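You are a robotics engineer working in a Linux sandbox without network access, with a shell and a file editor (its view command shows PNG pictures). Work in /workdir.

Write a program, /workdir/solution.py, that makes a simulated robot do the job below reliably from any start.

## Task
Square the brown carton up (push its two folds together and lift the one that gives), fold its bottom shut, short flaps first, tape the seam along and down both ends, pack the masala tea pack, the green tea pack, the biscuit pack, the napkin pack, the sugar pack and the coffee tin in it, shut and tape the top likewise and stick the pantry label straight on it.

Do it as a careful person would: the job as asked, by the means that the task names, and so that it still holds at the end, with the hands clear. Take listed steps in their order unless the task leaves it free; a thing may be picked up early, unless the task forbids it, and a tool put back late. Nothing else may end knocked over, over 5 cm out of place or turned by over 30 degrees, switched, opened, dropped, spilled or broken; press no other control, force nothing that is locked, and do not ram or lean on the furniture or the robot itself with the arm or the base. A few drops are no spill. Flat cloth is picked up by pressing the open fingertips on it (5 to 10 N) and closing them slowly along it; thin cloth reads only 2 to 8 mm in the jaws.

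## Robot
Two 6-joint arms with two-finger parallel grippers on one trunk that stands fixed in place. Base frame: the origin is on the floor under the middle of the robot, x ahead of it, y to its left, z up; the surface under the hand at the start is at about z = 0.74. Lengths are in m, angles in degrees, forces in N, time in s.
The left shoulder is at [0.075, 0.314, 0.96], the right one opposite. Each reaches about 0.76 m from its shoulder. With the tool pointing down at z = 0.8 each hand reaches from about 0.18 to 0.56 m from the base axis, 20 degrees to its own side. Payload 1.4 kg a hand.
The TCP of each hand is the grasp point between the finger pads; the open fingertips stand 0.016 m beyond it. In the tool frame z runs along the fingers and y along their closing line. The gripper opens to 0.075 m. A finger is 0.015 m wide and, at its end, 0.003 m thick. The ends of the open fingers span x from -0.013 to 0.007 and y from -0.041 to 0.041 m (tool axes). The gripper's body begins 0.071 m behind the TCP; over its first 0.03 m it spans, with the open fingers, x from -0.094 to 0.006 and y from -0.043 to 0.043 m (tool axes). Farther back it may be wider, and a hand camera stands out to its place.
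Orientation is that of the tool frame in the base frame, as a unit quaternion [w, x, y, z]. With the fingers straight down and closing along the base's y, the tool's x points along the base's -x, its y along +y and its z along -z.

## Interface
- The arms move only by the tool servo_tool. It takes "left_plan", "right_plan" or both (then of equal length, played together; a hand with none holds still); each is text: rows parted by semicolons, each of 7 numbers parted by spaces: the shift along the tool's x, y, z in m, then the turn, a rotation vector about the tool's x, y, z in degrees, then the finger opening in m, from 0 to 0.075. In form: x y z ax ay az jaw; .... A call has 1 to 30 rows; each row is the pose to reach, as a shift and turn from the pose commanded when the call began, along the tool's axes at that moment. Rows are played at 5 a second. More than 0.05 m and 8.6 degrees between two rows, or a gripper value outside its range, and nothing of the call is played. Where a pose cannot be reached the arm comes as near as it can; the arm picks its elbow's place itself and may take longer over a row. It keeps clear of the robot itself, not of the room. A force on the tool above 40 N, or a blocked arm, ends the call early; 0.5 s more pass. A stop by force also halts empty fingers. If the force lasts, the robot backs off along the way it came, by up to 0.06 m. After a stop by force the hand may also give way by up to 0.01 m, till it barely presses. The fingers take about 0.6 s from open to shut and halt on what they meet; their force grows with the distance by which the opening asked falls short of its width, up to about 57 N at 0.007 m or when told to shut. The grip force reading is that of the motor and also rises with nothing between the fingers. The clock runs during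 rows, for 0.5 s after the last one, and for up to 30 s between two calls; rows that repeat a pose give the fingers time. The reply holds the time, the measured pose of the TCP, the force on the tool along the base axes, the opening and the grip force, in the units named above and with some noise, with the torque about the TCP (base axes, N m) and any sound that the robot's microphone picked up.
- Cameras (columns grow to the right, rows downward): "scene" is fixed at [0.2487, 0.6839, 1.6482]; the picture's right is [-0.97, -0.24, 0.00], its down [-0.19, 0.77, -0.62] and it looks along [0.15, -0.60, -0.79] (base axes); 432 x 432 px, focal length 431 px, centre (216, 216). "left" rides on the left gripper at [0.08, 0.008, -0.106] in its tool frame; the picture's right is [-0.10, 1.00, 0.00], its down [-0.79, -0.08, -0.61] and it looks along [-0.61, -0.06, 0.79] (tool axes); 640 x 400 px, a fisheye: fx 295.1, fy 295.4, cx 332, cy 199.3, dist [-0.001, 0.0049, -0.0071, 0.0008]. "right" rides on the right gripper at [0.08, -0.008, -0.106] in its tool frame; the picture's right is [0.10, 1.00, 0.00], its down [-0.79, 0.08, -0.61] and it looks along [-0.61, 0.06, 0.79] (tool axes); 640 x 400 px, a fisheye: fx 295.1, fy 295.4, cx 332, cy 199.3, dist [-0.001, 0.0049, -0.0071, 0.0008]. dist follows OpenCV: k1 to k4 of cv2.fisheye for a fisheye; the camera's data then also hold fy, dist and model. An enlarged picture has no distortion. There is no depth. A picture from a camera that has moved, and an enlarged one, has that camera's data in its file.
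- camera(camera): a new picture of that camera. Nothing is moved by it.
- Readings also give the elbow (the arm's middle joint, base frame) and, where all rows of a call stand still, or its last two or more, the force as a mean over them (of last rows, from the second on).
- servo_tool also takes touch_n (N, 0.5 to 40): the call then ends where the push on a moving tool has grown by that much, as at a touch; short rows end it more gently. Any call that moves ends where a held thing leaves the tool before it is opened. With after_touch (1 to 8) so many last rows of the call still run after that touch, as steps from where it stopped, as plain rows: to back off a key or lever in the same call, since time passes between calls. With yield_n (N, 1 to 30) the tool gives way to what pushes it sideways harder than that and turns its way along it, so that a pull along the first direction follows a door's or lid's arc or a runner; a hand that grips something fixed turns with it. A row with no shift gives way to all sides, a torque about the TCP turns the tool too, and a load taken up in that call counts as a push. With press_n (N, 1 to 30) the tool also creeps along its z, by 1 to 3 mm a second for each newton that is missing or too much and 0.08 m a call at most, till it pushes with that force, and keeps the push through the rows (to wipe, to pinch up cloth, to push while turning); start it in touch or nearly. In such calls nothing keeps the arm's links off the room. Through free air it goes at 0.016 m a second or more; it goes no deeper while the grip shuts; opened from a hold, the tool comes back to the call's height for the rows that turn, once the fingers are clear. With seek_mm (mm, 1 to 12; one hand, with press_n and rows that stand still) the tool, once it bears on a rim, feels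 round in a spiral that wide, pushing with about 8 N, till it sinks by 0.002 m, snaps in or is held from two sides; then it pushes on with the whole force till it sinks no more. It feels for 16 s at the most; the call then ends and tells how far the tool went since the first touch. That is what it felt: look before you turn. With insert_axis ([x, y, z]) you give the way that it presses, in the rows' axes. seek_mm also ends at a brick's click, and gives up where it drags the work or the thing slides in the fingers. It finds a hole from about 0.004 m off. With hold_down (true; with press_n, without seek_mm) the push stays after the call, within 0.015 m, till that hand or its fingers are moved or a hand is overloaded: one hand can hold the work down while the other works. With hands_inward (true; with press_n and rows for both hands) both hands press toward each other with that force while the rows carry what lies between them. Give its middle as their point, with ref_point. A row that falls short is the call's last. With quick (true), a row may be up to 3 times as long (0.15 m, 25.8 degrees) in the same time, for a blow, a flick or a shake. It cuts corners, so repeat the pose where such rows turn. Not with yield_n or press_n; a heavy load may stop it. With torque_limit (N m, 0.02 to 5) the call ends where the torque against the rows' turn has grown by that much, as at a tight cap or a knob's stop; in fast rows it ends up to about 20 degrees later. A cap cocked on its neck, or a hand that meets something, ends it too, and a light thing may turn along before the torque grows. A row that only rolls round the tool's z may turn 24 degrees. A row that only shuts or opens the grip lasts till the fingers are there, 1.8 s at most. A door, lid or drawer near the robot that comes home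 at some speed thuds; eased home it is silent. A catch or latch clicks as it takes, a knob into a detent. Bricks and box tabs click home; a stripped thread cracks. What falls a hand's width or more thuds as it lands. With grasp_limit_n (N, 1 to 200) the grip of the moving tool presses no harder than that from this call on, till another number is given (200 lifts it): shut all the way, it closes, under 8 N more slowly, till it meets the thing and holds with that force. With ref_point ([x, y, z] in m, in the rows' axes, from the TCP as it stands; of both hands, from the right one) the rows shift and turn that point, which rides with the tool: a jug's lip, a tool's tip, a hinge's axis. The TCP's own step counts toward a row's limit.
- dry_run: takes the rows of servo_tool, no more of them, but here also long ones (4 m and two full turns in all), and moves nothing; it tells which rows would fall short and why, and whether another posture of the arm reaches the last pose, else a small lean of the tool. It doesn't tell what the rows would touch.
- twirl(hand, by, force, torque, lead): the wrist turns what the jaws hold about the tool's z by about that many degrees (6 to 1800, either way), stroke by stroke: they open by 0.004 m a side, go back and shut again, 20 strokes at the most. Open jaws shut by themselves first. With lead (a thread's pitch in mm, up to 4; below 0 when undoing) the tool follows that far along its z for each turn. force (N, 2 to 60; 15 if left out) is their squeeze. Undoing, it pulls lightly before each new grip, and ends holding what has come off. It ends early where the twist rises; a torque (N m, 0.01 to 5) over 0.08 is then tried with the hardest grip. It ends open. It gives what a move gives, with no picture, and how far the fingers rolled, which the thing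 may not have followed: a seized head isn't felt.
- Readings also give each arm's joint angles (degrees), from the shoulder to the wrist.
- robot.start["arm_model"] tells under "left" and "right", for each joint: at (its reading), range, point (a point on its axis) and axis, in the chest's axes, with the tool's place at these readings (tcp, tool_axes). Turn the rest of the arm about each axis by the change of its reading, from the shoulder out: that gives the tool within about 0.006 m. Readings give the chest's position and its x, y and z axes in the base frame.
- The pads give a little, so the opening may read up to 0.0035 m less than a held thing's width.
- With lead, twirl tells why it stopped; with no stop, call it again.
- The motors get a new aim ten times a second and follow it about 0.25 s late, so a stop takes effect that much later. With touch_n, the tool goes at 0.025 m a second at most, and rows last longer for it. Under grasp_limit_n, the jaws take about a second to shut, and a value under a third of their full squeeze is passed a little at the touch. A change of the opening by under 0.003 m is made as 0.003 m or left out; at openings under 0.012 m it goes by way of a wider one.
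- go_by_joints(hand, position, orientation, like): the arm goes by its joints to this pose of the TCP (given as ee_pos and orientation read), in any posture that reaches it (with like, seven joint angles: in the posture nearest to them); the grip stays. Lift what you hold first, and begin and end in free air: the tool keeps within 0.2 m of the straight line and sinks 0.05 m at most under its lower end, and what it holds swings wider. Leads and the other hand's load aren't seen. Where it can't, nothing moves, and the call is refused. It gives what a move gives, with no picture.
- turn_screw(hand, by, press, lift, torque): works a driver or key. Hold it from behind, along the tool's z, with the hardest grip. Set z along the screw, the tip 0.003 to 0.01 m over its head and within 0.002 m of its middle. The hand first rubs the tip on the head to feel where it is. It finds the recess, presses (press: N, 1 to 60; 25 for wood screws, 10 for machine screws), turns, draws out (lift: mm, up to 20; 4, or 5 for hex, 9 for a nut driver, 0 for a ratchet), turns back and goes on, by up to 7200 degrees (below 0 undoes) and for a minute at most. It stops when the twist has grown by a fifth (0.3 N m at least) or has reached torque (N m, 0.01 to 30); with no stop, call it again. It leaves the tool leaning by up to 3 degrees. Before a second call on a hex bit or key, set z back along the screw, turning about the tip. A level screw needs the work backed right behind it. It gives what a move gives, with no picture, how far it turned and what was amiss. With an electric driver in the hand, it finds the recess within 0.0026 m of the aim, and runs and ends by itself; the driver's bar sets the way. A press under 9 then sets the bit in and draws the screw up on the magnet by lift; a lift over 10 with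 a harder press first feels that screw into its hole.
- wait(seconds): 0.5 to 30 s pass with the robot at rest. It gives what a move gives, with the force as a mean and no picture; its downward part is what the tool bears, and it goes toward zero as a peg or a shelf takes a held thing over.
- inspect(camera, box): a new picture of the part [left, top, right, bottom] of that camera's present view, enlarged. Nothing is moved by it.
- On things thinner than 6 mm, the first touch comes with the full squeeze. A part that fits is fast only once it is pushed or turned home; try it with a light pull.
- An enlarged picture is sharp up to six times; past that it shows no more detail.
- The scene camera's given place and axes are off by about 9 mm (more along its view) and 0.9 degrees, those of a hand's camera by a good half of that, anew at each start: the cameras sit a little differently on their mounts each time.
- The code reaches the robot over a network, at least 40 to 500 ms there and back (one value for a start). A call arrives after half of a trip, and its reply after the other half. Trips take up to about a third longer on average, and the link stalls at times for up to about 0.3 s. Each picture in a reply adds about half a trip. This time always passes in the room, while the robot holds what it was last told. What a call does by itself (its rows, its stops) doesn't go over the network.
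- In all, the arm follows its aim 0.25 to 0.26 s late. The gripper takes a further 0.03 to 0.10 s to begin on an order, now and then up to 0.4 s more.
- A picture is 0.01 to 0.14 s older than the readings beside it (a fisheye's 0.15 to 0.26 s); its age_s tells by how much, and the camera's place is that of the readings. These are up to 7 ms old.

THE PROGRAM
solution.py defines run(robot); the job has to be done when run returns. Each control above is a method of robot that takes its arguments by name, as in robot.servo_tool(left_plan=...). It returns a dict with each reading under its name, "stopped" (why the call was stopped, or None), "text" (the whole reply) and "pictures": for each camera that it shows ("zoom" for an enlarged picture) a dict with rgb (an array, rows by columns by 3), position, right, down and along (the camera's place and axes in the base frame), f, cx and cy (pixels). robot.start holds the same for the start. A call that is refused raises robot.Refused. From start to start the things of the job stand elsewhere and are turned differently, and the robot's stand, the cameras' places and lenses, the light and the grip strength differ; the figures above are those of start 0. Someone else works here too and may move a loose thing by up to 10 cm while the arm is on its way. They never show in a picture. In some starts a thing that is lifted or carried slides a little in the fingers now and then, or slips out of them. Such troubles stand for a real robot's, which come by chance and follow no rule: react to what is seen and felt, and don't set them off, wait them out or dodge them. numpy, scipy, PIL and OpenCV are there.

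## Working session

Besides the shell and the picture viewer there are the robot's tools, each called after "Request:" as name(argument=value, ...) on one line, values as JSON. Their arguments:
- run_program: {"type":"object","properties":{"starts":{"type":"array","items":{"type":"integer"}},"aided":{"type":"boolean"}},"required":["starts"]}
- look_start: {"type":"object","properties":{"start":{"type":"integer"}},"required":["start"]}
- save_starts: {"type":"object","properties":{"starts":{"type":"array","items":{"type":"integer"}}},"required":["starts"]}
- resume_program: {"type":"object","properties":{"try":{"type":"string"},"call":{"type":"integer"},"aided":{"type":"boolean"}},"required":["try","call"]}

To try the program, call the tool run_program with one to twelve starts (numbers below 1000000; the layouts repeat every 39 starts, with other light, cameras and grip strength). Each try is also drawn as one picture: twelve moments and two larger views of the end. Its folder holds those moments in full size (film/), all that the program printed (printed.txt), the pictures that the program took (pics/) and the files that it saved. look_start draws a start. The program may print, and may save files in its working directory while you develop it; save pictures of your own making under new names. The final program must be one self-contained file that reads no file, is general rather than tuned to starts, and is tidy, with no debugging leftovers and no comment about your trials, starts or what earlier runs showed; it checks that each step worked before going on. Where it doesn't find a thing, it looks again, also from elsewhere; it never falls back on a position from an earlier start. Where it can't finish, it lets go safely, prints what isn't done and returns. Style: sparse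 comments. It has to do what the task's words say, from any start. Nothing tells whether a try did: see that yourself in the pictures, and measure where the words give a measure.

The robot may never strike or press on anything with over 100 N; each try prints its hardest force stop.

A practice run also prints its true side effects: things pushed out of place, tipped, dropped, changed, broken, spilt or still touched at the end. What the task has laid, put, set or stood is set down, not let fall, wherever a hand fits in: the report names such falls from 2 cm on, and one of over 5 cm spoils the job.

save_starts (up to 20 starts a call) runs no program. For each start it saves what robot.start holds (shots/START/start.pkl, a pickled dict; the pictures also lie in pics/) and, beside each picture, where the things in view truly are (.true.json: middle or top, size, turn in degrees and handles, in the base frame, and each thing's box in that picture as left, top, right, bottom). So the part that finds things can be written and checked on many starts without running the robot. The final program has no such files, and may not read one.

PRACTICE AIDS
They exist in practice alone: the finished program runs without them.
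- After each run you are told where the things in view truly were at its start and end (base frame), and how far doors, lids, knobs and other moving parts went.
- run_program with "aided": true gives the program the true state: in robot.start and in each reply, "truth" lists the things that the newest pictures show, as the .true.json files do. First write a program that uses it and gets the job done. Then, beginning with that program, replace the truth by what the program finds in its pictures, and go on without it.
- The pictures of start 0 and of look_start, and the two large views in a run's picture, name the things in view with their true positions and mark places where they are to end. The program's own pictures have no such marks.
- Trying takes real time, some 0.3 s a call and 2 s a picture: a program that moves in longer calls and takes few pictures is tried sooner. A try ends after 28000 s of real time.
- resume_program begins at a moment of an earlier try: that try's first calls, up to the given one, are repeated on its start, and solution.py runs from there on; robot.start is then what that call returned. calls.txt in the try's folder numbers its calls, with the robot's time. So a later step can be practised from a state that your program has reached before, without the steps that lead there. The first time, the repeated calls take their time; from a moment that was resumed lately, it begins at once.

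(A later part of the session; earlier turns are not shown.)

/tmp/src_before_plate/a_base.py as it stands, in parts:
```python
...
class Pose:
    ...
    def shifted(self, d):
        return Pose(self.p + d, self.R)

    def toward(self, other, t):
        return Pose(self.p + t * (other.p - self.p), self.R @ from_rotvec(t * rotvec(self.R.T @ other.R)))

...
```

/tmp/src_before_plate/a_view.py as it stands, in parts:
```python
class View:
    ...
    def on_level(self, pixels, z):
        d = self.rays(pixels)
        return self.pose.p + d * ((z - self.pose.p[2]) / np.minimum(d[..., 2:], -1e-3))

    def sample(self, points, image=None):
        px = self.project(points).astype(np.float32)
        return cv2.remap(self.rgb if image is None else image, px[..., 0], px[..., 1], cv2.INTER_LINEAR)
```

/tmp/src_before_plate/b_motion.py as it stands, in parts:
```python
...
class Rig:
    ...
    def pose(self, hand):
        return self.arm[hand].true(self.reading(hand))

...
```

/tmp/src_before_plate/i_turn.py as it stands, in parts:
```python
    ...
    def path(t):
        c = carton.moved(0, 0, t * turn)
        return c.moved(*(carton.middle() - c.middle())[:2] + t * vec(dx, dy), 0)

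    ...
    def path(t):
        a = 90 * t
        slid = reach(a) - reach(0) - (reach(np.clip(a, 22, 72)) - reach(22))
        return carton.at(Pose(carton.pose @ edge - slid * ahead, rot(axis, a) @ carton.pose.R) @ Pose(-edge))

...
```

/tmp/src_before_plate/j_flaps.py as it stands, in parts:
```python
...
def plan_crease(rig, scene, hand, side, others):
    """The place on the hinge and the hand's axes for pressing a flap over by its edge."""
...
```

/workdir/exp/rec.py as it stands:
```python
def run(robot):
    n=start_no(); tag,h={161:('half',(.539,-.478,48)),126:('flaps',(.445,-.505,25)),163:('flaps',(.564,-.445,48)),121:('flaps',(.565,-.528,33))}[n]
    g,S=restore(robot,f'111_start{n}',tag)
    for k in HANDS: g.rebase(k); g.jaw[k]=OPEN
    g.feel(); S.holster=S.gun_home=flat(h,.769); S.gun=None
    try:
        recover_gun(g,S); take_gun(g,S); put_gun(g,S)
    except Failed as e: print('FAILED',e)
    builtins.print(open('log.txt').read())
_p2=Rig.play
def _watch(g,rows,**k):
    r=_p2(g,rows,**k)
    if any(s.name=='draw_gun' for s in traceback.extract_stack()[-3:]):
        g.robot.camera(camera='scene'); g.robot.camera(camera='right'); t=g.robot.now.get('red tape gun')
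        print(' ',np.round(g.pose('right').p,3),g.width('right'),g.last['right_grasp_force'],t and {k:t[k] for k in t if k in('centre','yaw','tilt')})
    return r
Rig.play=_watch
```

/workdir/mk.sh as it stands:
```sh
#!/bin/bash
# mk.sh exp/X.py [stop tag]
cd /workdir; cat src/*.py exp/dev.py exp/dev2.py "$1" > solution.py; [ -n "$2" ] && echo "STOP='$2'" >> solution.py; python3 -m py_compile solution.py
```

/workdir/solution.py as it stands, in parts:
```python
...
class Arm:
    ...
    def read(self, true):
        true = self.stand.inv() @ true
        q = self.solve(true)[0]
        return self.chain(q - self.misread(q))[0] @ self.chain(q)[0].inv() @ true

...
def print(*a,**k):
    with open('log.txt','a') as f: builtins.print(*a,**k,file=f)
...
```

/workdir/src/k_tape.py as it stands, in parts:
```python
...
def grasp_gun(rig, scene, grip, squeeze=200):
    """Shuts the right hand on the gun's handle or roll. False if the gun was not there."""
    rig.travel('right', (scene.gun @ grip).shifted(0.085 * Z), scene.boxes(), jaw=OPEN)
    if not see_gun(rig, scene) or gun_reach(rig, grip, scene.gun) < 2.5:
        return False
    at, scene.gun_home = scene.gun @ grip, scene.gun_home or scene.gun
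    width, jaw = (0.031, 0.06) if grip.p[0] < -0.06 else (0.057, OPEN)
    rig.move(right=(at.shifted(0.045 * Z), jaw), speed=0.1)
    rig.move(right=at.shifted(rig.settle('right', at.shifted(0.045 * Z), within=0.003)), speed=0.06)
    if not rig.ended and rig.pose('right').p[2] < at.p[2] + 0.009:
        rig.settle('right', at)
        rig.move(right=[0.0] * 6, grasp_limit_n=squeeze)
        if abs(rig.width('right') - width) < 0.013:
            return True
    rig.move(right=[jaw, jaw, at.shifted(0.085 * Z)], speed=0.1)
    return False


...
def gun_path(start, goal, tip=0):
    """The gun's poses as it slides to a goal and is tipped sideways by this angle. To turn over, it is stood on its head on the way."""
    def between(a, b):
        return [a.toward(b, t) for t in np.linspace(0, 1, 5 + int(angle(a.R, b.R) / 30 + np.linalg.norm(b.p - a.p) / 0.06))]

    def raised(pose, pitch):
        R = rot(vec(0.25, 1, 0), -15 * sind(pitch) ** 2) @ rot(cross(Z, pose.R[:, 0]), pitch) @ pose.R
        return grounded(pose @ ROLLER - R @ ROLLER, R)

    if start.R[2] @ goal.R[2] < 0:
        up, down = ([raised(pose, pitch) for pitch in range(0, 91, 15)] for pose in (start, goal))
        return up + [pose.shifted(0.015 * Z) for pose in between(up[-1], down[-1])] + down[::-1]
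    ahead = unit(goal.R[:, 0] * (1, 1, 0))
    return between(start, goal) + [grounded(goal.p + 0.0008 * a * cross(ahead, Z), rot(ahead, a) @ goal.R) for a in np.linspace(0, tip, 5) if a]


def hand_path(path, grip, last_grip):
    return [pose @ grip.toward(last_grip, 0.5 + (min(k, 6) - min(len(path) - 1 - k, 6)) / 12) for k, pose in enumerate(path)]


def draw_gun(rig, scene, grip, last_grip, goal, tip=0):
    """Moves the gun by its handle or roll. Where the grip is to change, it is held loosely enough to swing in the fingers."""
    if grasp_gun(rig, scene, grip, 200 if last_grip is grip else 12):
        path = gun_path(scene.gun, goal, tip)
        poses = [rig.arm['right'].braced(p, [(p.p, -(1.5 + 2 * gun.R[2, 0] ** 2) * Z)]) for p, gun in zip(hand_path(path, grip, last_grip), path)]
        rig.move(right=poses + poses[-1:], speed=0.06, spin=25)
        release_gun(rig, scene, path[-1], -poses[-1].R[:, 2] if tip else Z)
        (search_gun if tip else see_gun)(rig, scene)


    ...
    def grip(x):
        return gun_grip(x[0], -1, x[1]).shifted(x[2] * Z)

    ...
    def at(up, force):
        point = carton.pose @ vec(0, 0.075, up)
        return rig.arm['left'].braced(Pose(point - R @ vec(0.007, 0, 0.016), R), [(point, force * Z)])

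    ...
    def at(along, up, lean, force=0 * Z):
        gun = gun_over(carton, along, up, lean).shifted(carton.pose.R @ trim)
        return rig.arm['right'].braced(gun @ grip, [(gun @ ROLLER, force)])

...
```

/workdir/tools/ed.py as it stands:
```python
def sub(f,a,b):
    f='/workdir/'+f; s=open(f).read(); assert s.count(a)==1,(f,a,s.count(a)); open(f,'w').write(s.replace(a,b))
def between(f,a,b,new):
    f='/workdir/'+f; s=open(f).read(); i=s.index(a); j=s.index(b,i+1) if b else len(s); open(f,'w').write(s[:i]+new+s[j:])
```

```bash
cd /workdir; cut -c1-70 runs/113_start163/trace.txt | sed -n 5,36p; sed -n '/^def finger_points/,/^def against/p' src/a_base.py | head -30
```

```text
317 t944 travel>move r[468,-595,840]F[-8,5,-1]w75 M [0.363, -0.031, 0.
318 t945 travel>move r[476,-592,844]F[-6,4,-1]w75 M [0.363, -0.031, 0.
320 t947 grasp_gun>move r[472,-574,796]F[4,-3,1]w60 M [0.363, -0.031, 
321 t948 settle>move r[472,-574,801]F[1,-1,-1]w60 M [0.363, -0.031, 0.
322 t949 settle>move r[473,-576,806]F[-6,3,0]w60 M [0.363, -0.031, 0.8
323 t950 grasp_gun>move r[476,-578,769]F[3,-2,-1]w60 M [0.363, -0.031,
324 t952 grasp_gun>move r[473,-573,835]F[-1,1,-2]w60 M [0.363, -0.031,
325 t953 travel>move r[473,-573,835]F[0,0,-1]w75 M [0.363, -0.031, 0.8
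326 t954 travel>move r[473,-576,843]F[1,0,0]w75 M [0.363, -0.031, 0.87
328 t956 grasp_gun>move r[480,-583,814]F[0,0,1]w60 M [0.363, -0.031, 0
329 t957 settle>move r[475,-582,801]F[2,-1,1]w60 M [0.363, -0.031, 0.8
330 t958 settle>move r[474,-582,801]F[0,0,0]w60 M [0.363, -0.031, 0.87
331 t959 grasp_gun>move r[475,-583,763]F[1,-1,1]w60 M [0.363, -0.031, 
332 t960 settle>move r[474,-583,758]F[-8,6,2]w60 M [0.363, -0.031, 0.8
333 t965 grasp_gun>move r[476,-585,759]F[2,-1,2]w22 M [0.363, -0.031, 
334 t968 draw_gun>move r[475,-579,842]F[-7,3,0]w5 M [0.363, -0.031, 0.
337 t971 release_gun>move r[475,-578,926]F[-2,1,-1]w75 M [0.363, -0.03
339 t974 travel>move r[311,-460,1010]F[2,-2,2]w75 M [0.363, -0.031, 0.
340 t979 travel>move r[400,18,1080]F[-4,-5,-3]w75 M [0.363, -0.031, 0.
342 t982 travel>move r[232,-239,1021]F[2,1,3]w75 M [0.363, -0.032, 0.8
344 t985 travel>move r[239,-430,1086]F[0,0,0]w75 M [0.363, -0.031, 0.8
346 t988 travel>move r[310,-461,1012]F[0,-1,2]w75 M [0.363, -0.031, 0.
348 t995 travel>move r[480,-593,845]F[7,-5,1]w75 M [0.363, -0.031, 0.8
350 t996 grasp_gun>move r[478,-580,803]F[8,-5,0]w60 M [0.363, -0.031, 
351 t998 grasp_gun>move r[479,-580,763]F[1,-1,1]w60 M [0.363, -0.031, 
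352 t999 settle>move r[477,-580,759]F[1,0,2]w60 M [0.363, -0.031, 0.87
353 t1003 grasp_gun>move r[476,-581,758]F[0,0,2]w22 M [0.363, -0.031, 
354 t1009 draw_gun>move r[392,-481,983]F[4,-2,0]w22 M [0.363, -0.031, 
357 t1016 draw_gun>move r[337,-371,1018]F[-2,1,-6]w22 M [0.363, -0.031
360 t1022 draw_gun>move r[352,-476,981]F[-1,1,-3]w22 M [0.363, -0.031,
363 t1029 draw_gun>move r[309,-588,766]F[-2,4,2]w22 M [0.363, -0.031, 
366 t1032 release_gun>move r[308,-588,846]F[1,-3,-1]w72 M [0.363, -0.0
def finger_points(jaw):
    rows = [(0.016, -0.013, 0.003), (0.004, -0.022, 0.004), (-0.008, -0.033, 0.006), (-0.021, -0.045, 0.009),
            (-0.035, -0.060, 0.014), (-0.053, -0.100, 0.024)]
    return np.array([(x, s * (jaw / 2 + t * w), z) for z, back, t in rows for s in (1, -1)
                     for x, w in ((0.007, 1), ((0.007 + back) / 2, 1), (back, 0.4 if z < 0.01 else 1))])


FINGERS = finger_points(0.0)


def against(point, normal, R):
```

```bash
cd /workdir; python3 - <<'E'
import sys; sys.path.insert(0,'tools')
from ed import *
f='src/k_tape.py'
sub(f,"rig.pose('right').p[2] < at.p[2] + 0.009:","rig.pose('right').p[2] < at.p[2] + 0.015:")
sub(f,"    return [pose @ grip.toward(last_grip, 0.5 + (min(k, 6) - min(len(path) - 1 - k, 6)) / 12) for k, pose in enumerate(path)]",
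'''    """The grip changes at the path's ends only, so that the hand leads a hanging gun through the plumb line."""
    return [pose @ grip.toward(last_grip, 0.5 + min(k, 5) / 10 - min(len(path) - 1 - k, 4) / 8) for k, pose in enumerate(path)]''')
sub(f,"-(1.5 + 2 * gun.R[2, 0] ** 2) * Z)]) for p, gun in zip(hand_path(path, grip, last_grip), path)]","-1.5 * Z)]) for p in hand_path(path, grip, last_grip)]")
sub(f,"pose.shifted(0.015 * Z) for pose in between","pose.shifted(0.02 * Z) for pose in between")
E
python3 tools/t_recover.py 0 40 B > /tmp/o0 & python3 tools/t_recover.py 40 80 B > /tmp/o1; wait; cat /tmp/o0 /tmp/o1 | awk '{n=0; for(i=1;i<=NF;i++) if($i=="B")n++; if(n>1||/bad/)print}'; ./mk.sh exp/rec.py
```

```text
bad 0
bad 0
```

Request:
resume_program(try="111_start163", call=436, aided=true)

```text
start 163: the program ran to its end; ended at 1029 s after 61 calls; force stops 0; side effects: none; picture: runs/114_start163/film.png
truly, at the start (base frame, m): brown carton middle [0.378, -0.097, 0.742], turned -73.0 degrees; masala tea pack middle [0.404, 0.111, 0.76], turned 122.0 degrees; brown carton inside top [0.335, -0.11, 0.828], turned -73.0 degrees; green tea pack middle [0.396, 0.308, 0.76], turned 169.0 degrees; biscuit pack middle [0.583, 0.265, 0.755], turned 131.0 degrees; napkin pack middle [0.372, 0.204, 0.753], turned 176.0 degrees; sugar pack middle [0.578, 0.092, 0.757], turned 97.0 degrees; coffee tin middle [0.5, 0.155, 0.76], turned 43.0 degrees; pantry label middle [0.776, -0.249, 0.815], turned -121.0 degrees; brown carton front bottom flap middle [0.288, -0.124, 0.742], turned to 0.0 degrees (shut 90.0, open 0.0); brown carton back wall middle [0.427, -0.259, 0.752], turned to 178.0 degrees (shut 90.0, open 0.0); brown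 carton back bottom flap middle [0.337, -0.286, 0.752], turned to 0.0 degrees (shut 90.0, open 0.0); brown carton left wall middle [0.366, -0.058, 0.749], turned to 2.0 degrees (shut 90.0, open 0.0); brown carton left bottom flap middle [0.28, -0.084, 0.749], turned to 0.0 degrees (shut 90.0, open 0.0); brown carton front top flap middle [0.468, -0.069, 0.742], turned to 0.0 degrees (shut 90.0, open 0.0); brown carton back top flap middle [0.517, -0.232, 0.752], turned to 0.0 degrees (shut 90.0, open 0.0)
truly, at the end (base frame, m): brown carton middle [0.277, -0.044, 0.876], turned -81.0 degrees; masala tea pack middle [0.286, 0.297, 0.76], turned -90.0 degrees; green tea pack middle [0.396, 0.308, 0.76], turned 169.0 degrees; biscuit pack middle [0.583, 0.265, 0.755], turned 131.0 degrees; napkin pack middle [0.372, 0.204, 0.753], turned 176.0 degrees; sugar pack middle [0.596, 0.124, 0.757], turned 120.0 degrees; coffee tin middle [0.5, 0.155, 0.76], turned 43.0 degrees; pantry label middle [0.776, -0.249, 0.815], turned -121.0 degrees; red tape gun middle [0.547, -0.489, 0.769], turned 46.0 degrees; fuse carrier middle [0.343, 0.75, 0.765], turned 180.0 degrees; parts board middle [0.343, 0.75, 0.757], turned -90.0 degrees; brown carton left wall middle [0.343, 0.094, 0.876], turned to 89.2 degrees (shut 90.0, open 0.0); label feeder middle [0.798, -0.262, 0.777], turned -121.0 degrees; brown carton right top flap middle [0.384, -0.157, 0.787], turned to -0.0 degrees (shut 90.0, open 0.0); brown carton left bottom flap middle [0.349, 0.051, 0.922], turned to 91.4 degrees (shut 90.0, open 0.0); brown carton left top flap middle [0.343, 0.093, 0.787], turned to 0.9 degrees (shut 90.0, open 0.0)
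truly, parts that move: brown carton front bottom flap turns from 90 (shut) to 0 (open) degrees: 0 at the start, 0 to 90.2 on the way, 90.2 at the end; brown carton back wall turns from 90 (shut) to 0 (open) degrees: 178 at the start, 90.8 to 178 on the way, 90.8 at the end; brown carton back bottom flap turns from 90 (shut) to 0 (open) degrees: 0 at the start, 0 to 90.3 on the way, 90.3 at the end; brown carton left wall turns from 90 (shut) to 0 (open) degrees: 2 at the start, 2 to 89.2 on the way, 89.2 at the end; brown carton left bottom flap turns from 90 (shut) to 0 (open) degrees: 0 at the start, 0 to 91.4 on the way, 91.4 at the end; brown carton front top flap turns from 90 (shut) to 0 (open) degrees: 0 at the start, 0 to 0.1 on the way, 0.1 at the end; brown carton back top flap turns from 90 (shut) to 0 (open) degrees: 0 at the start, 0 to 1 on the way, 1 at the end; brown carton left top flap turns from 90 (shut) to 0 (open) degrees: 0.9 at the start, 0.9 to 0.9 on the way, 0.9 at the end
RESUME MISMATCH 0.41779778601615397
t938 c316 search_gun B mid [0.445, -0.487, 0.767] 115 q0.85 truth [0.453, -0.486, 0.767] yaw 115.0 tilt 176 handle [0.477, -0.578, 0.761] 
t938 c316 plan_recovery B -> [0.335, -0.396] 32 tip 0 grip -0.145 aside 165 
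t956 c326 grasp_gun True w 0.0218 gun [0.438, -0.437, 0.767] 115 err [8, 19] 0.3 
  [ 0.397 -0.482  0.972] 0.0218 16.0 {'centre': [0.399, -0.422, 0.883], 'yaw': 107.0, 'tilt': 123}
  [ 0.322 -0.347  1.017] 0.0218 15.9 {'centre': [0.336, -0.328, 0.908], 'yaw': 95.0, 'tilt': 91}
  [ 0.303 -0.422  0.975] 0.0218 16.4 {'centre': [0.354, -0.4, 0.87], 'yaw': 7.0, 'tilt': 65}
  [ 0.234 -0.503  0.772] 0.0227 12.9 {'centre': [0.328, -0.426, 0.774], 'yaw': 33.0, 'tilt': 8}
t984 c340 plan_recovery A -> [0.564, -0.445] 48 tip 0 grip -0.115 aside 0 
t992 c346 grasp_gun True w 0.0218 gun [0.347, -0.4, 0.769] 33 err [-5, 1] 0.5 
  [ 0.505 -0.547  0.76 ] 0.0218 59.0 {'centre': [0.549, -0.481, 0.769], 'yaw': 48.0, 'tilt': 0}
t1017 c361 grasp_gun True w 0.0218 gun [0.563, -0.447, 0.769] 47 err [-7, 1] 1.0 
watch [ 18. -87.   5.] 0.95
watch [ 20. -87.   1.] 0.94
  down a22 tcp[-81, -24, 23] true[353, -357, -156] C[363, -31, 927] F [-1, 1, 5]
```

```bash
cd /workdir; cat mkfinal.py; python3 mkfinal.py; wc solution.py; cat > tools/lint.py <<'E'
import ast,sys,re,builtins
src=open('/workdir/solution.py').read(); tree=ast.parse(src)
for f in ast.walk(tree):
    if isinstance(f,ast.FunctionDef):
        st={n.id for n in ast.walk(f) if isinstance(n,ast.Name) and isinstance(n.ctx,ast.Store)}|{a.arg for a in f.args.args}
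        ld={n.id for n in ast.walk(f) if isinstance(n,ast.Name) and isinstance(n.ctx,ast.Load)}
        if st-ld-{'_','self'}: print('unused in',f.name,st-ld-{'_','self'})
names=[n.name for n in ast.walk(tree) if isinstance(n,(ast.FunctionDef,ast.ClassDef))]+[t.id for n in tree.body if isinstance(n,ast.Assign) for x in n.targets for t in ast.walk(x) if isinstance(t,ast.Name)]+[(a.asname or a.name) for n in tree.body if isinstance(n,(ast.Import,ast.ImportFrom)) for a in n.names]
for n in names:
    if len(re.findall(r'\b'+n+r'\b',src))<2 and not n.startswith('__'): print('unused',n)
known={n.id for n in ast.walk(tree) if isinstance(n,ast.Name) and isinstance(n.ctx,ast.Store)}|set(names)|set(dir(builtins))|{a.arg for a in ast.walk(tree) if isinstance(a,ast.arg)}|{h.name for h in ast.walk(tree) if isinstance(h,ast.ExceptHandler)}
print('undefined',{n.id for n in ast.walk(tree) if isinstance(n,ast.Name)}-known)
print('long',[(k+1,len(l)) for k,l in enumerate(src.split('\n')) if len(l)>160])
E
python3 tools/lint.py; cat src/z_run.py
```

```text
import glob,re
s=''.join(open(f).read() for f in sorted(glob.glob('/workdir/src/*.py')) if 'z_run' not in f)
D=r'(rp|gs|ls|snap|print)\('
s=re.sub(r'(?m)^ *(if .*: )?'+D+r'.*\n','',s)
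s=re.sub(r'(?m); '+D+r'.*$','',s)
open('/workdir/solution.py','w').write(s+open('/workdir/src/z_run.py').read())
  2780  18189 137987 solution.py
unused in crease_flap {'s2', 'score'}
unused run
unused on_level
undefined set()
long [(906, 162), (1787, 161)]


STEPS = (('make room', make_room),
         ('square the carton up', square_up),
         ('stand it on end', lambda rig, scene: set_on_end(rig, scene, scene.bench)),
         ('fold the short bottom flaps', fold_bottom_short),
         ('fold the long bottom flaps', fold_long),
         ('tape the bottom from one end', tape_end),
         ('turn the carton round', half_turn),
         ('tape the bottom from the other end', tape_end),
         ('lay the carton on its side', lay_down),
         ('stand it on its bottom', lambda rig, scene: set_on_end(rig, scene, scene.stowage)),
         ('pack the goods', pack),
         ('fold the short top flaps', fold_top_short),
         ('fold the long top flaps', fold_long),
         ('tape the top from one end', tape_end),
         ('turn the carton round again', half_turn),
         ('tape the top from the other end', tape_end),
         ('put the tape gun back', return_gun),
         ('stick the label on', stick_label),
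         ('take the hands away', rest))


def get_clear(rig, scene):
    """Sets down whatever a hand holds and takes both hands away."""
    for hand in HANDS:
        rig.rebase(hand)
        if rig.load[hand] is not None or rig.width(hand) > rig.jaw[hand] + 0.001:
            rig.weight[hand] = None
            rig.touch(hand, -Z, 0.3)
            let_go(rig, hand, min(OPEN, rig.width(hand) + 0.02))
            rig.move(**{hand: rig.pose(hand).shifted(0.08 * Z)}, speed=0.06)
    for hand in cramped_first(rig, scene, HANDS) if scene else ():
        try:
            rest(rig, scene, hand)
        except Failed:
            rig.move(**{hand: rig.pose(hand).shifted(0.08 * Z)}, speed=0.06)


def attempt(rig, scene, name, step):
    """Does a step. After a mishap the hands get clear, the carton is looked at and the step is begun anew."""
    for _ in range(2):
        try:
            return step(rig, scene)
        except (Failed, rig.robot.Refused) as mishap:
            print(f'Trying again to {name}: {mishap}.')
            get_clear(rig, scene)
            if scene.carton is not None:
                see_carton(rig, scene)
    return step(rig, scene)


def run(robot):
    rig, scene, todo = Rig(robot), None, list(STEPS)
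    try:
        scene = take_stock(rig)
        while todo:
            attempt(rig, scene, *todo[0])
            todo.pop(0)
    except Exception as mishap:
        print(f'Stopped: {mishap}. Not done: {", ".join(name for name, _ in todo)}.')
        with contextlib.suppress(robot.Refused):
            get_clear(rig, scene)
    else:
        print('The carton is packed, taped and labelled.')
```

```bash
cd /workdir; grep -n "s2\|score" src/j_flaps.py; grep -n "on_level" -A6 src/*.py; grep -n "print(\|rp(\|gs(\|ls(\|snap(" src/*.py | grep -v z_run | cut -c1-150
```

```text
39:                score = min(ease(rig, hand, on_flap(hinge, out, R, a)[0], boxes, others) for a in (0, CREASED))
40:                options.append((score - abs(slope - 42) / 2 - 100 * abs(shift) - 15000 * half * give, hinge, R))
63:    score, hinge, R = plan_crease(rig, scene, hand, side, [] if backed else [rig.balls[other]])
76:    print('fold', side, round(score), Pose(hinge, R), round(slope))
79:        s2, stop, point = plan_stop(rig, scene, other, SIDES[SIDES.index(side) ^ 1], hinge, pusher); print('stop', round(s2), stop)
src/a_view.py:36:    def on_level(self, pixels, z):
src/a_view.py-37-        d = self.rays(pixels)
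src/a_view.py-38-        return self.pose.p + d * ((z - self.pose.p[2]) / np.minimum(d[..., 2:], -1e-3))
src/a_view.py-39-
src/a_view.py-40-    def sample(self, points, image=None):
src/a_view.py-41-        px = self.project(points).astype(np.float32)
src/a_view.py-42-        return cv2.remap(self.rgb if image is None else image, px[..., 0], px[..., 1], cv2.INTER_LINEAR)
src/a_base.py:190:    def balls(self, q, shape):
src/b_motion.py:29:        self.balls = {h: self.arm[h].balls(self.joints(h), self.shape(h)) for h in HANDS}
src/b_motion.py:115:        balls = self.arm[hand].balls(q, self.shape(hand) if shape is None else shape)
src/b_motion.py:123:        balls = self.arm[hand].balls(q, hand_shape(jaw))
src/f_scene.py:80:    if gap_between(arm.balls(arm.solve(goals[first])[0], rig.shape(first, OPEN)), rig.balls[second]) < 0.03:
src/g_goods.py:86:        upright, better = find_good(sight, name, scene.boxes(name, 'carton'), on_end=name != TIN); print('look_for',name,quality,bet
src/h_square.py:76:        depth, tilt = np.interp(a, (10, 45), (-0.004, 0.015)), np.interp(a, (12, 45), (18, 12))
src/h_square.py:77:        push = np.interp(a, (20, 30, 45, 65, 100, 104, 135), (15, 13, 8, 4.5, 4, 2, 1))
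src/h_square.py:78:        press = np.interp(a, (12, 30, 85, 100, 104, 135), (0, 1, 3, 6, 8, 5))
src/h_square.py:94:        rig.move(right=poking(tip()[1], floor + height + 0.006, 18, 9), speed=0.06); rp(rig,'poked')
src/h_square.py:97:    rig.move(right=[swung(a) for a in (12, 20, 30, 45, 55) if a > start] or swung(start), speed=0.06); rp(rig,f'55 {tip()} {pivot:.
src/h_square.py:99:        rig.move(right=[swung(a) for a in (65, 85, 100, 104) if a > start], speed=0.08); rp(rig,104)
src/h_square.py:101:        rig.move(right=[swung(a) for a in (120, 134)], speed=0.08); rp(rig,135)
src/h_square.py:102:        rig.wait(hold); rp(rig,'held')
src/i_turn.py:12:    balls = rig.arm[hand].balls(q, shape)
src/i_turn.py:24:        return against(point, out, rot(axis, np.interp(t, (0, 0.5, 1), swing)) @ R), point, out
src/i_turn.py:38:    if best[0]<-3: print('tips',hand,round(best[0]),best[2],Pose(0*Z,best[1]))
src/i_turn.py:140:    rig.move(**{hand: [(poses[2], 0.012), 0.0, 0.0, 0.0, 0.0]}, speed=0.06, grasp_limit_n=25); rp(rig,'pinched')
src/i_turn.py:142:        rig.move(**{hand: poses[3:-1]}, speed=0.08, spin=25) or rig.move(**{hand: poses[-1]}, speed=0.04); rp(rig,'down')
src/i_turn.py:187:        upright = find_carton(scene.sight, standing.moved(*(scene.carton.middle() - standing.middle())[:2], 0))[0]; print('tape on t
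src/j_flaps.py:69:        lean = slope - np.interp(a, (15, CREASED), (3, 15))
src/j_flaps.py:76:    print('fold', side, round(score), Pose(hinge, R), round(slope))
src/j_flaps.py:78:        pusher = [rig.arm[hand].balls(rig.arm[hand].solve(at(a)[0])[0], hand_shape(0.0)) for a in (0, CREASED)]
src/j_flaps.py:79:        s2, stop, point = plan_stop(rig, scene, other, SIDES[SIDES.index(side) ^ 1], hinge, pusher); print('stop', round(s2), stop)
src/j_flaps.py:88:        if a == CREASED or not backed: rp(rig,f'{side} {moment} {behind:.3f}')
src/j_flaps.py:138:            rig.move(**{h: pressing(rig, carton, h, side, a, moment[h]) for h, (side, _) in jobs.items()}, speed=0.06); rp(rig,f'pr
src/j_flaps.py:145:    rp(rig,f'held {jobs} lag {[round(1000*behind(h,j[1])) for h,j in jobs.items()]}')
src/j_flaps.py:147:    both((160, 25), (160, 50), (45, 0, 0, 0.01), (30, 0, 0, 0.04), speed=0.08); rp(rig,'rest')
src/j_flaps.py:183:        rig.move(right=[pin(80, 0.3), pin(102, 1.0)], speed=0.06); rp(rig,'pinned')
src/j_flaps.py:188:        rig.move(right=[pin(80), pin(60, 0, 0.02)], speed=0.06); rp(rig,'unpinned')
src/k_tape.py:235:    print('watch',np.round(fit.x*(1,1000,1000)),round(fit.quality,2))
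src/k_tape.py:267:    rig.move(right=[at.shifted(trim * (1, 1, 0) + up * Z) for up in (0.025, 0.012, 0.002)], speed=0.04); gs(rig,scene,'down',at)
src/k_tape.py:300:    print('grip',seen,round(quality,2),'true',grip_truth(rig))
src/k_tape.py:341:        gs(rig,scene,f'{np.round(1000*roller()).astype(int).tolist()}',grip,'gun.txt')
src/k_tape.py:372:    rig.move(right=[at(0.17, 0.05, -8), at(0.12, 0.07, -8)], speed=0.06); gs(rig,scene,'cut',grip)
src/k_tape.py:383:    down = taped(Sight(rig, [rig.look('right')]), carton, tail, out); print('taped', along, down)
src/k_tape.py:394:        rig.travel('right', gun_over(scene.carton, -0.23, 0.03, -25) @ HANGING, scene.boxes(), speed=0.08, spin=20); gs(rig,scene,'s
src/l_pack.py:24:            rp(rig,f'low {(rig.pose("left").p-at.p).round(3)}')
src/l_pack.py:26:        snap(rig); rp(rig,f'BLOCKED {t} {(rig.pose("left").p-over.toward(at,t).p).round(3)}')
src/l_pack.py:55:        rig.move(left=end.shifted(trim), speed=0.04); rp(rig,f'pushed {(rig.pose("left").p-end.p).round(3)} {good_in(rig,scene,name)}
src/l_pack.py:80:        rig.move(left=[at.shifted(trim - slide * along + up * Z) for up in (0.002, -0.002)], speed=0.04); rp(rig,f'set {(rig.pose("le
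src/m_label.py:46:    score, way, side = max(options, key=lambda o: o[0]); print('label plan',round(score),way,side)
src/m_label.py:56:    label, quality = fit_label(Sight(rig, [rig.look('right')]), scene.label, (0.005, 0.005, 0.003, 0, 0, 4)); print('label',label,qu
src/m_label.py:62:    rig.move(right=[0.02, 0.01, 0.0, 0.0, 0.0], grasp_limit_n=30); ls(rig,'shut')
src/m_label.py:63:    rig.move(right=[label_pinch(label, way, *step).shifted(trim) for step in PEELING], speed=0.04); ls(rig,'peeled')
src/m_label.py:74:    seen, quality = fit_label(Sight(rig, [rig.look('left')]), guess, (0.005, 0.005, 0, 0, 4, 4)); print('hanging',guess,seen,quality
src/m_label.py:92:    rig.move(right=[laying(place, way, slope).shifted(trim) for slope in (42, 34, 26, 18, 10, 5)], speed=0.03); ls(rig,'laid')
src/m_label.py:95:    rig.move(right=[(held, 0.012)] * 3 + [held.shifted(-0.035 * place.R[:, 0]), held @ Pose(-0.08 * Z)], speed=0.03); ls(rig,'free')
src/m_label.py:99:        rig.move(left=[(dab(rig, place, along, *push), jaw) for along in spots for push in ((0, 0.012), (0,), (7,), (7,), (0,), (0, 
src/m_label.py:117:    seen, quality = fit_label(scene.sight, place, (0.005, 0.005, 0, 0, 0, 4)); print('stuck',place,seen,quality); ls(rig,'end')
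```

```bash
cd /workdir; python3 - <<'E'
import sys; sys.path.insert(0,'tools')
from ed import *
f='src/j_flaps.py'
sub(f,"    score, hinge, R = plan_crease(","    _, hinge, R = plan_crease(")
sub(f,"print('fold', side, round(score), Pose","print('fold', side, round(_), Pose")
sub(f,"s2, stop, point = plan_stop","_, stop, point = plan_stop")
sub(f,"print('stop', round(s2), stop)","print('stop', round(_), stop)")
between('src/a_view.py',"    def on_level(","    def sample(","")
E
grep -ln on_level exp/*.py tools/*.py; python3 mkfinal.py; python3 tools/lint.py; sed -n '906p;1787p' solution.py | cut -c1-60; cp solution.py final_v1.py
```

```text
unused run
undefined set()
long [(902, 162), (1783, 161)]
        return fit(rot(Z, -yaw_of(near)) @ near.R, GUN, [nea
        end = goal.p[:2] + (WIDE / 2 - short) * crease.R[:2,
```

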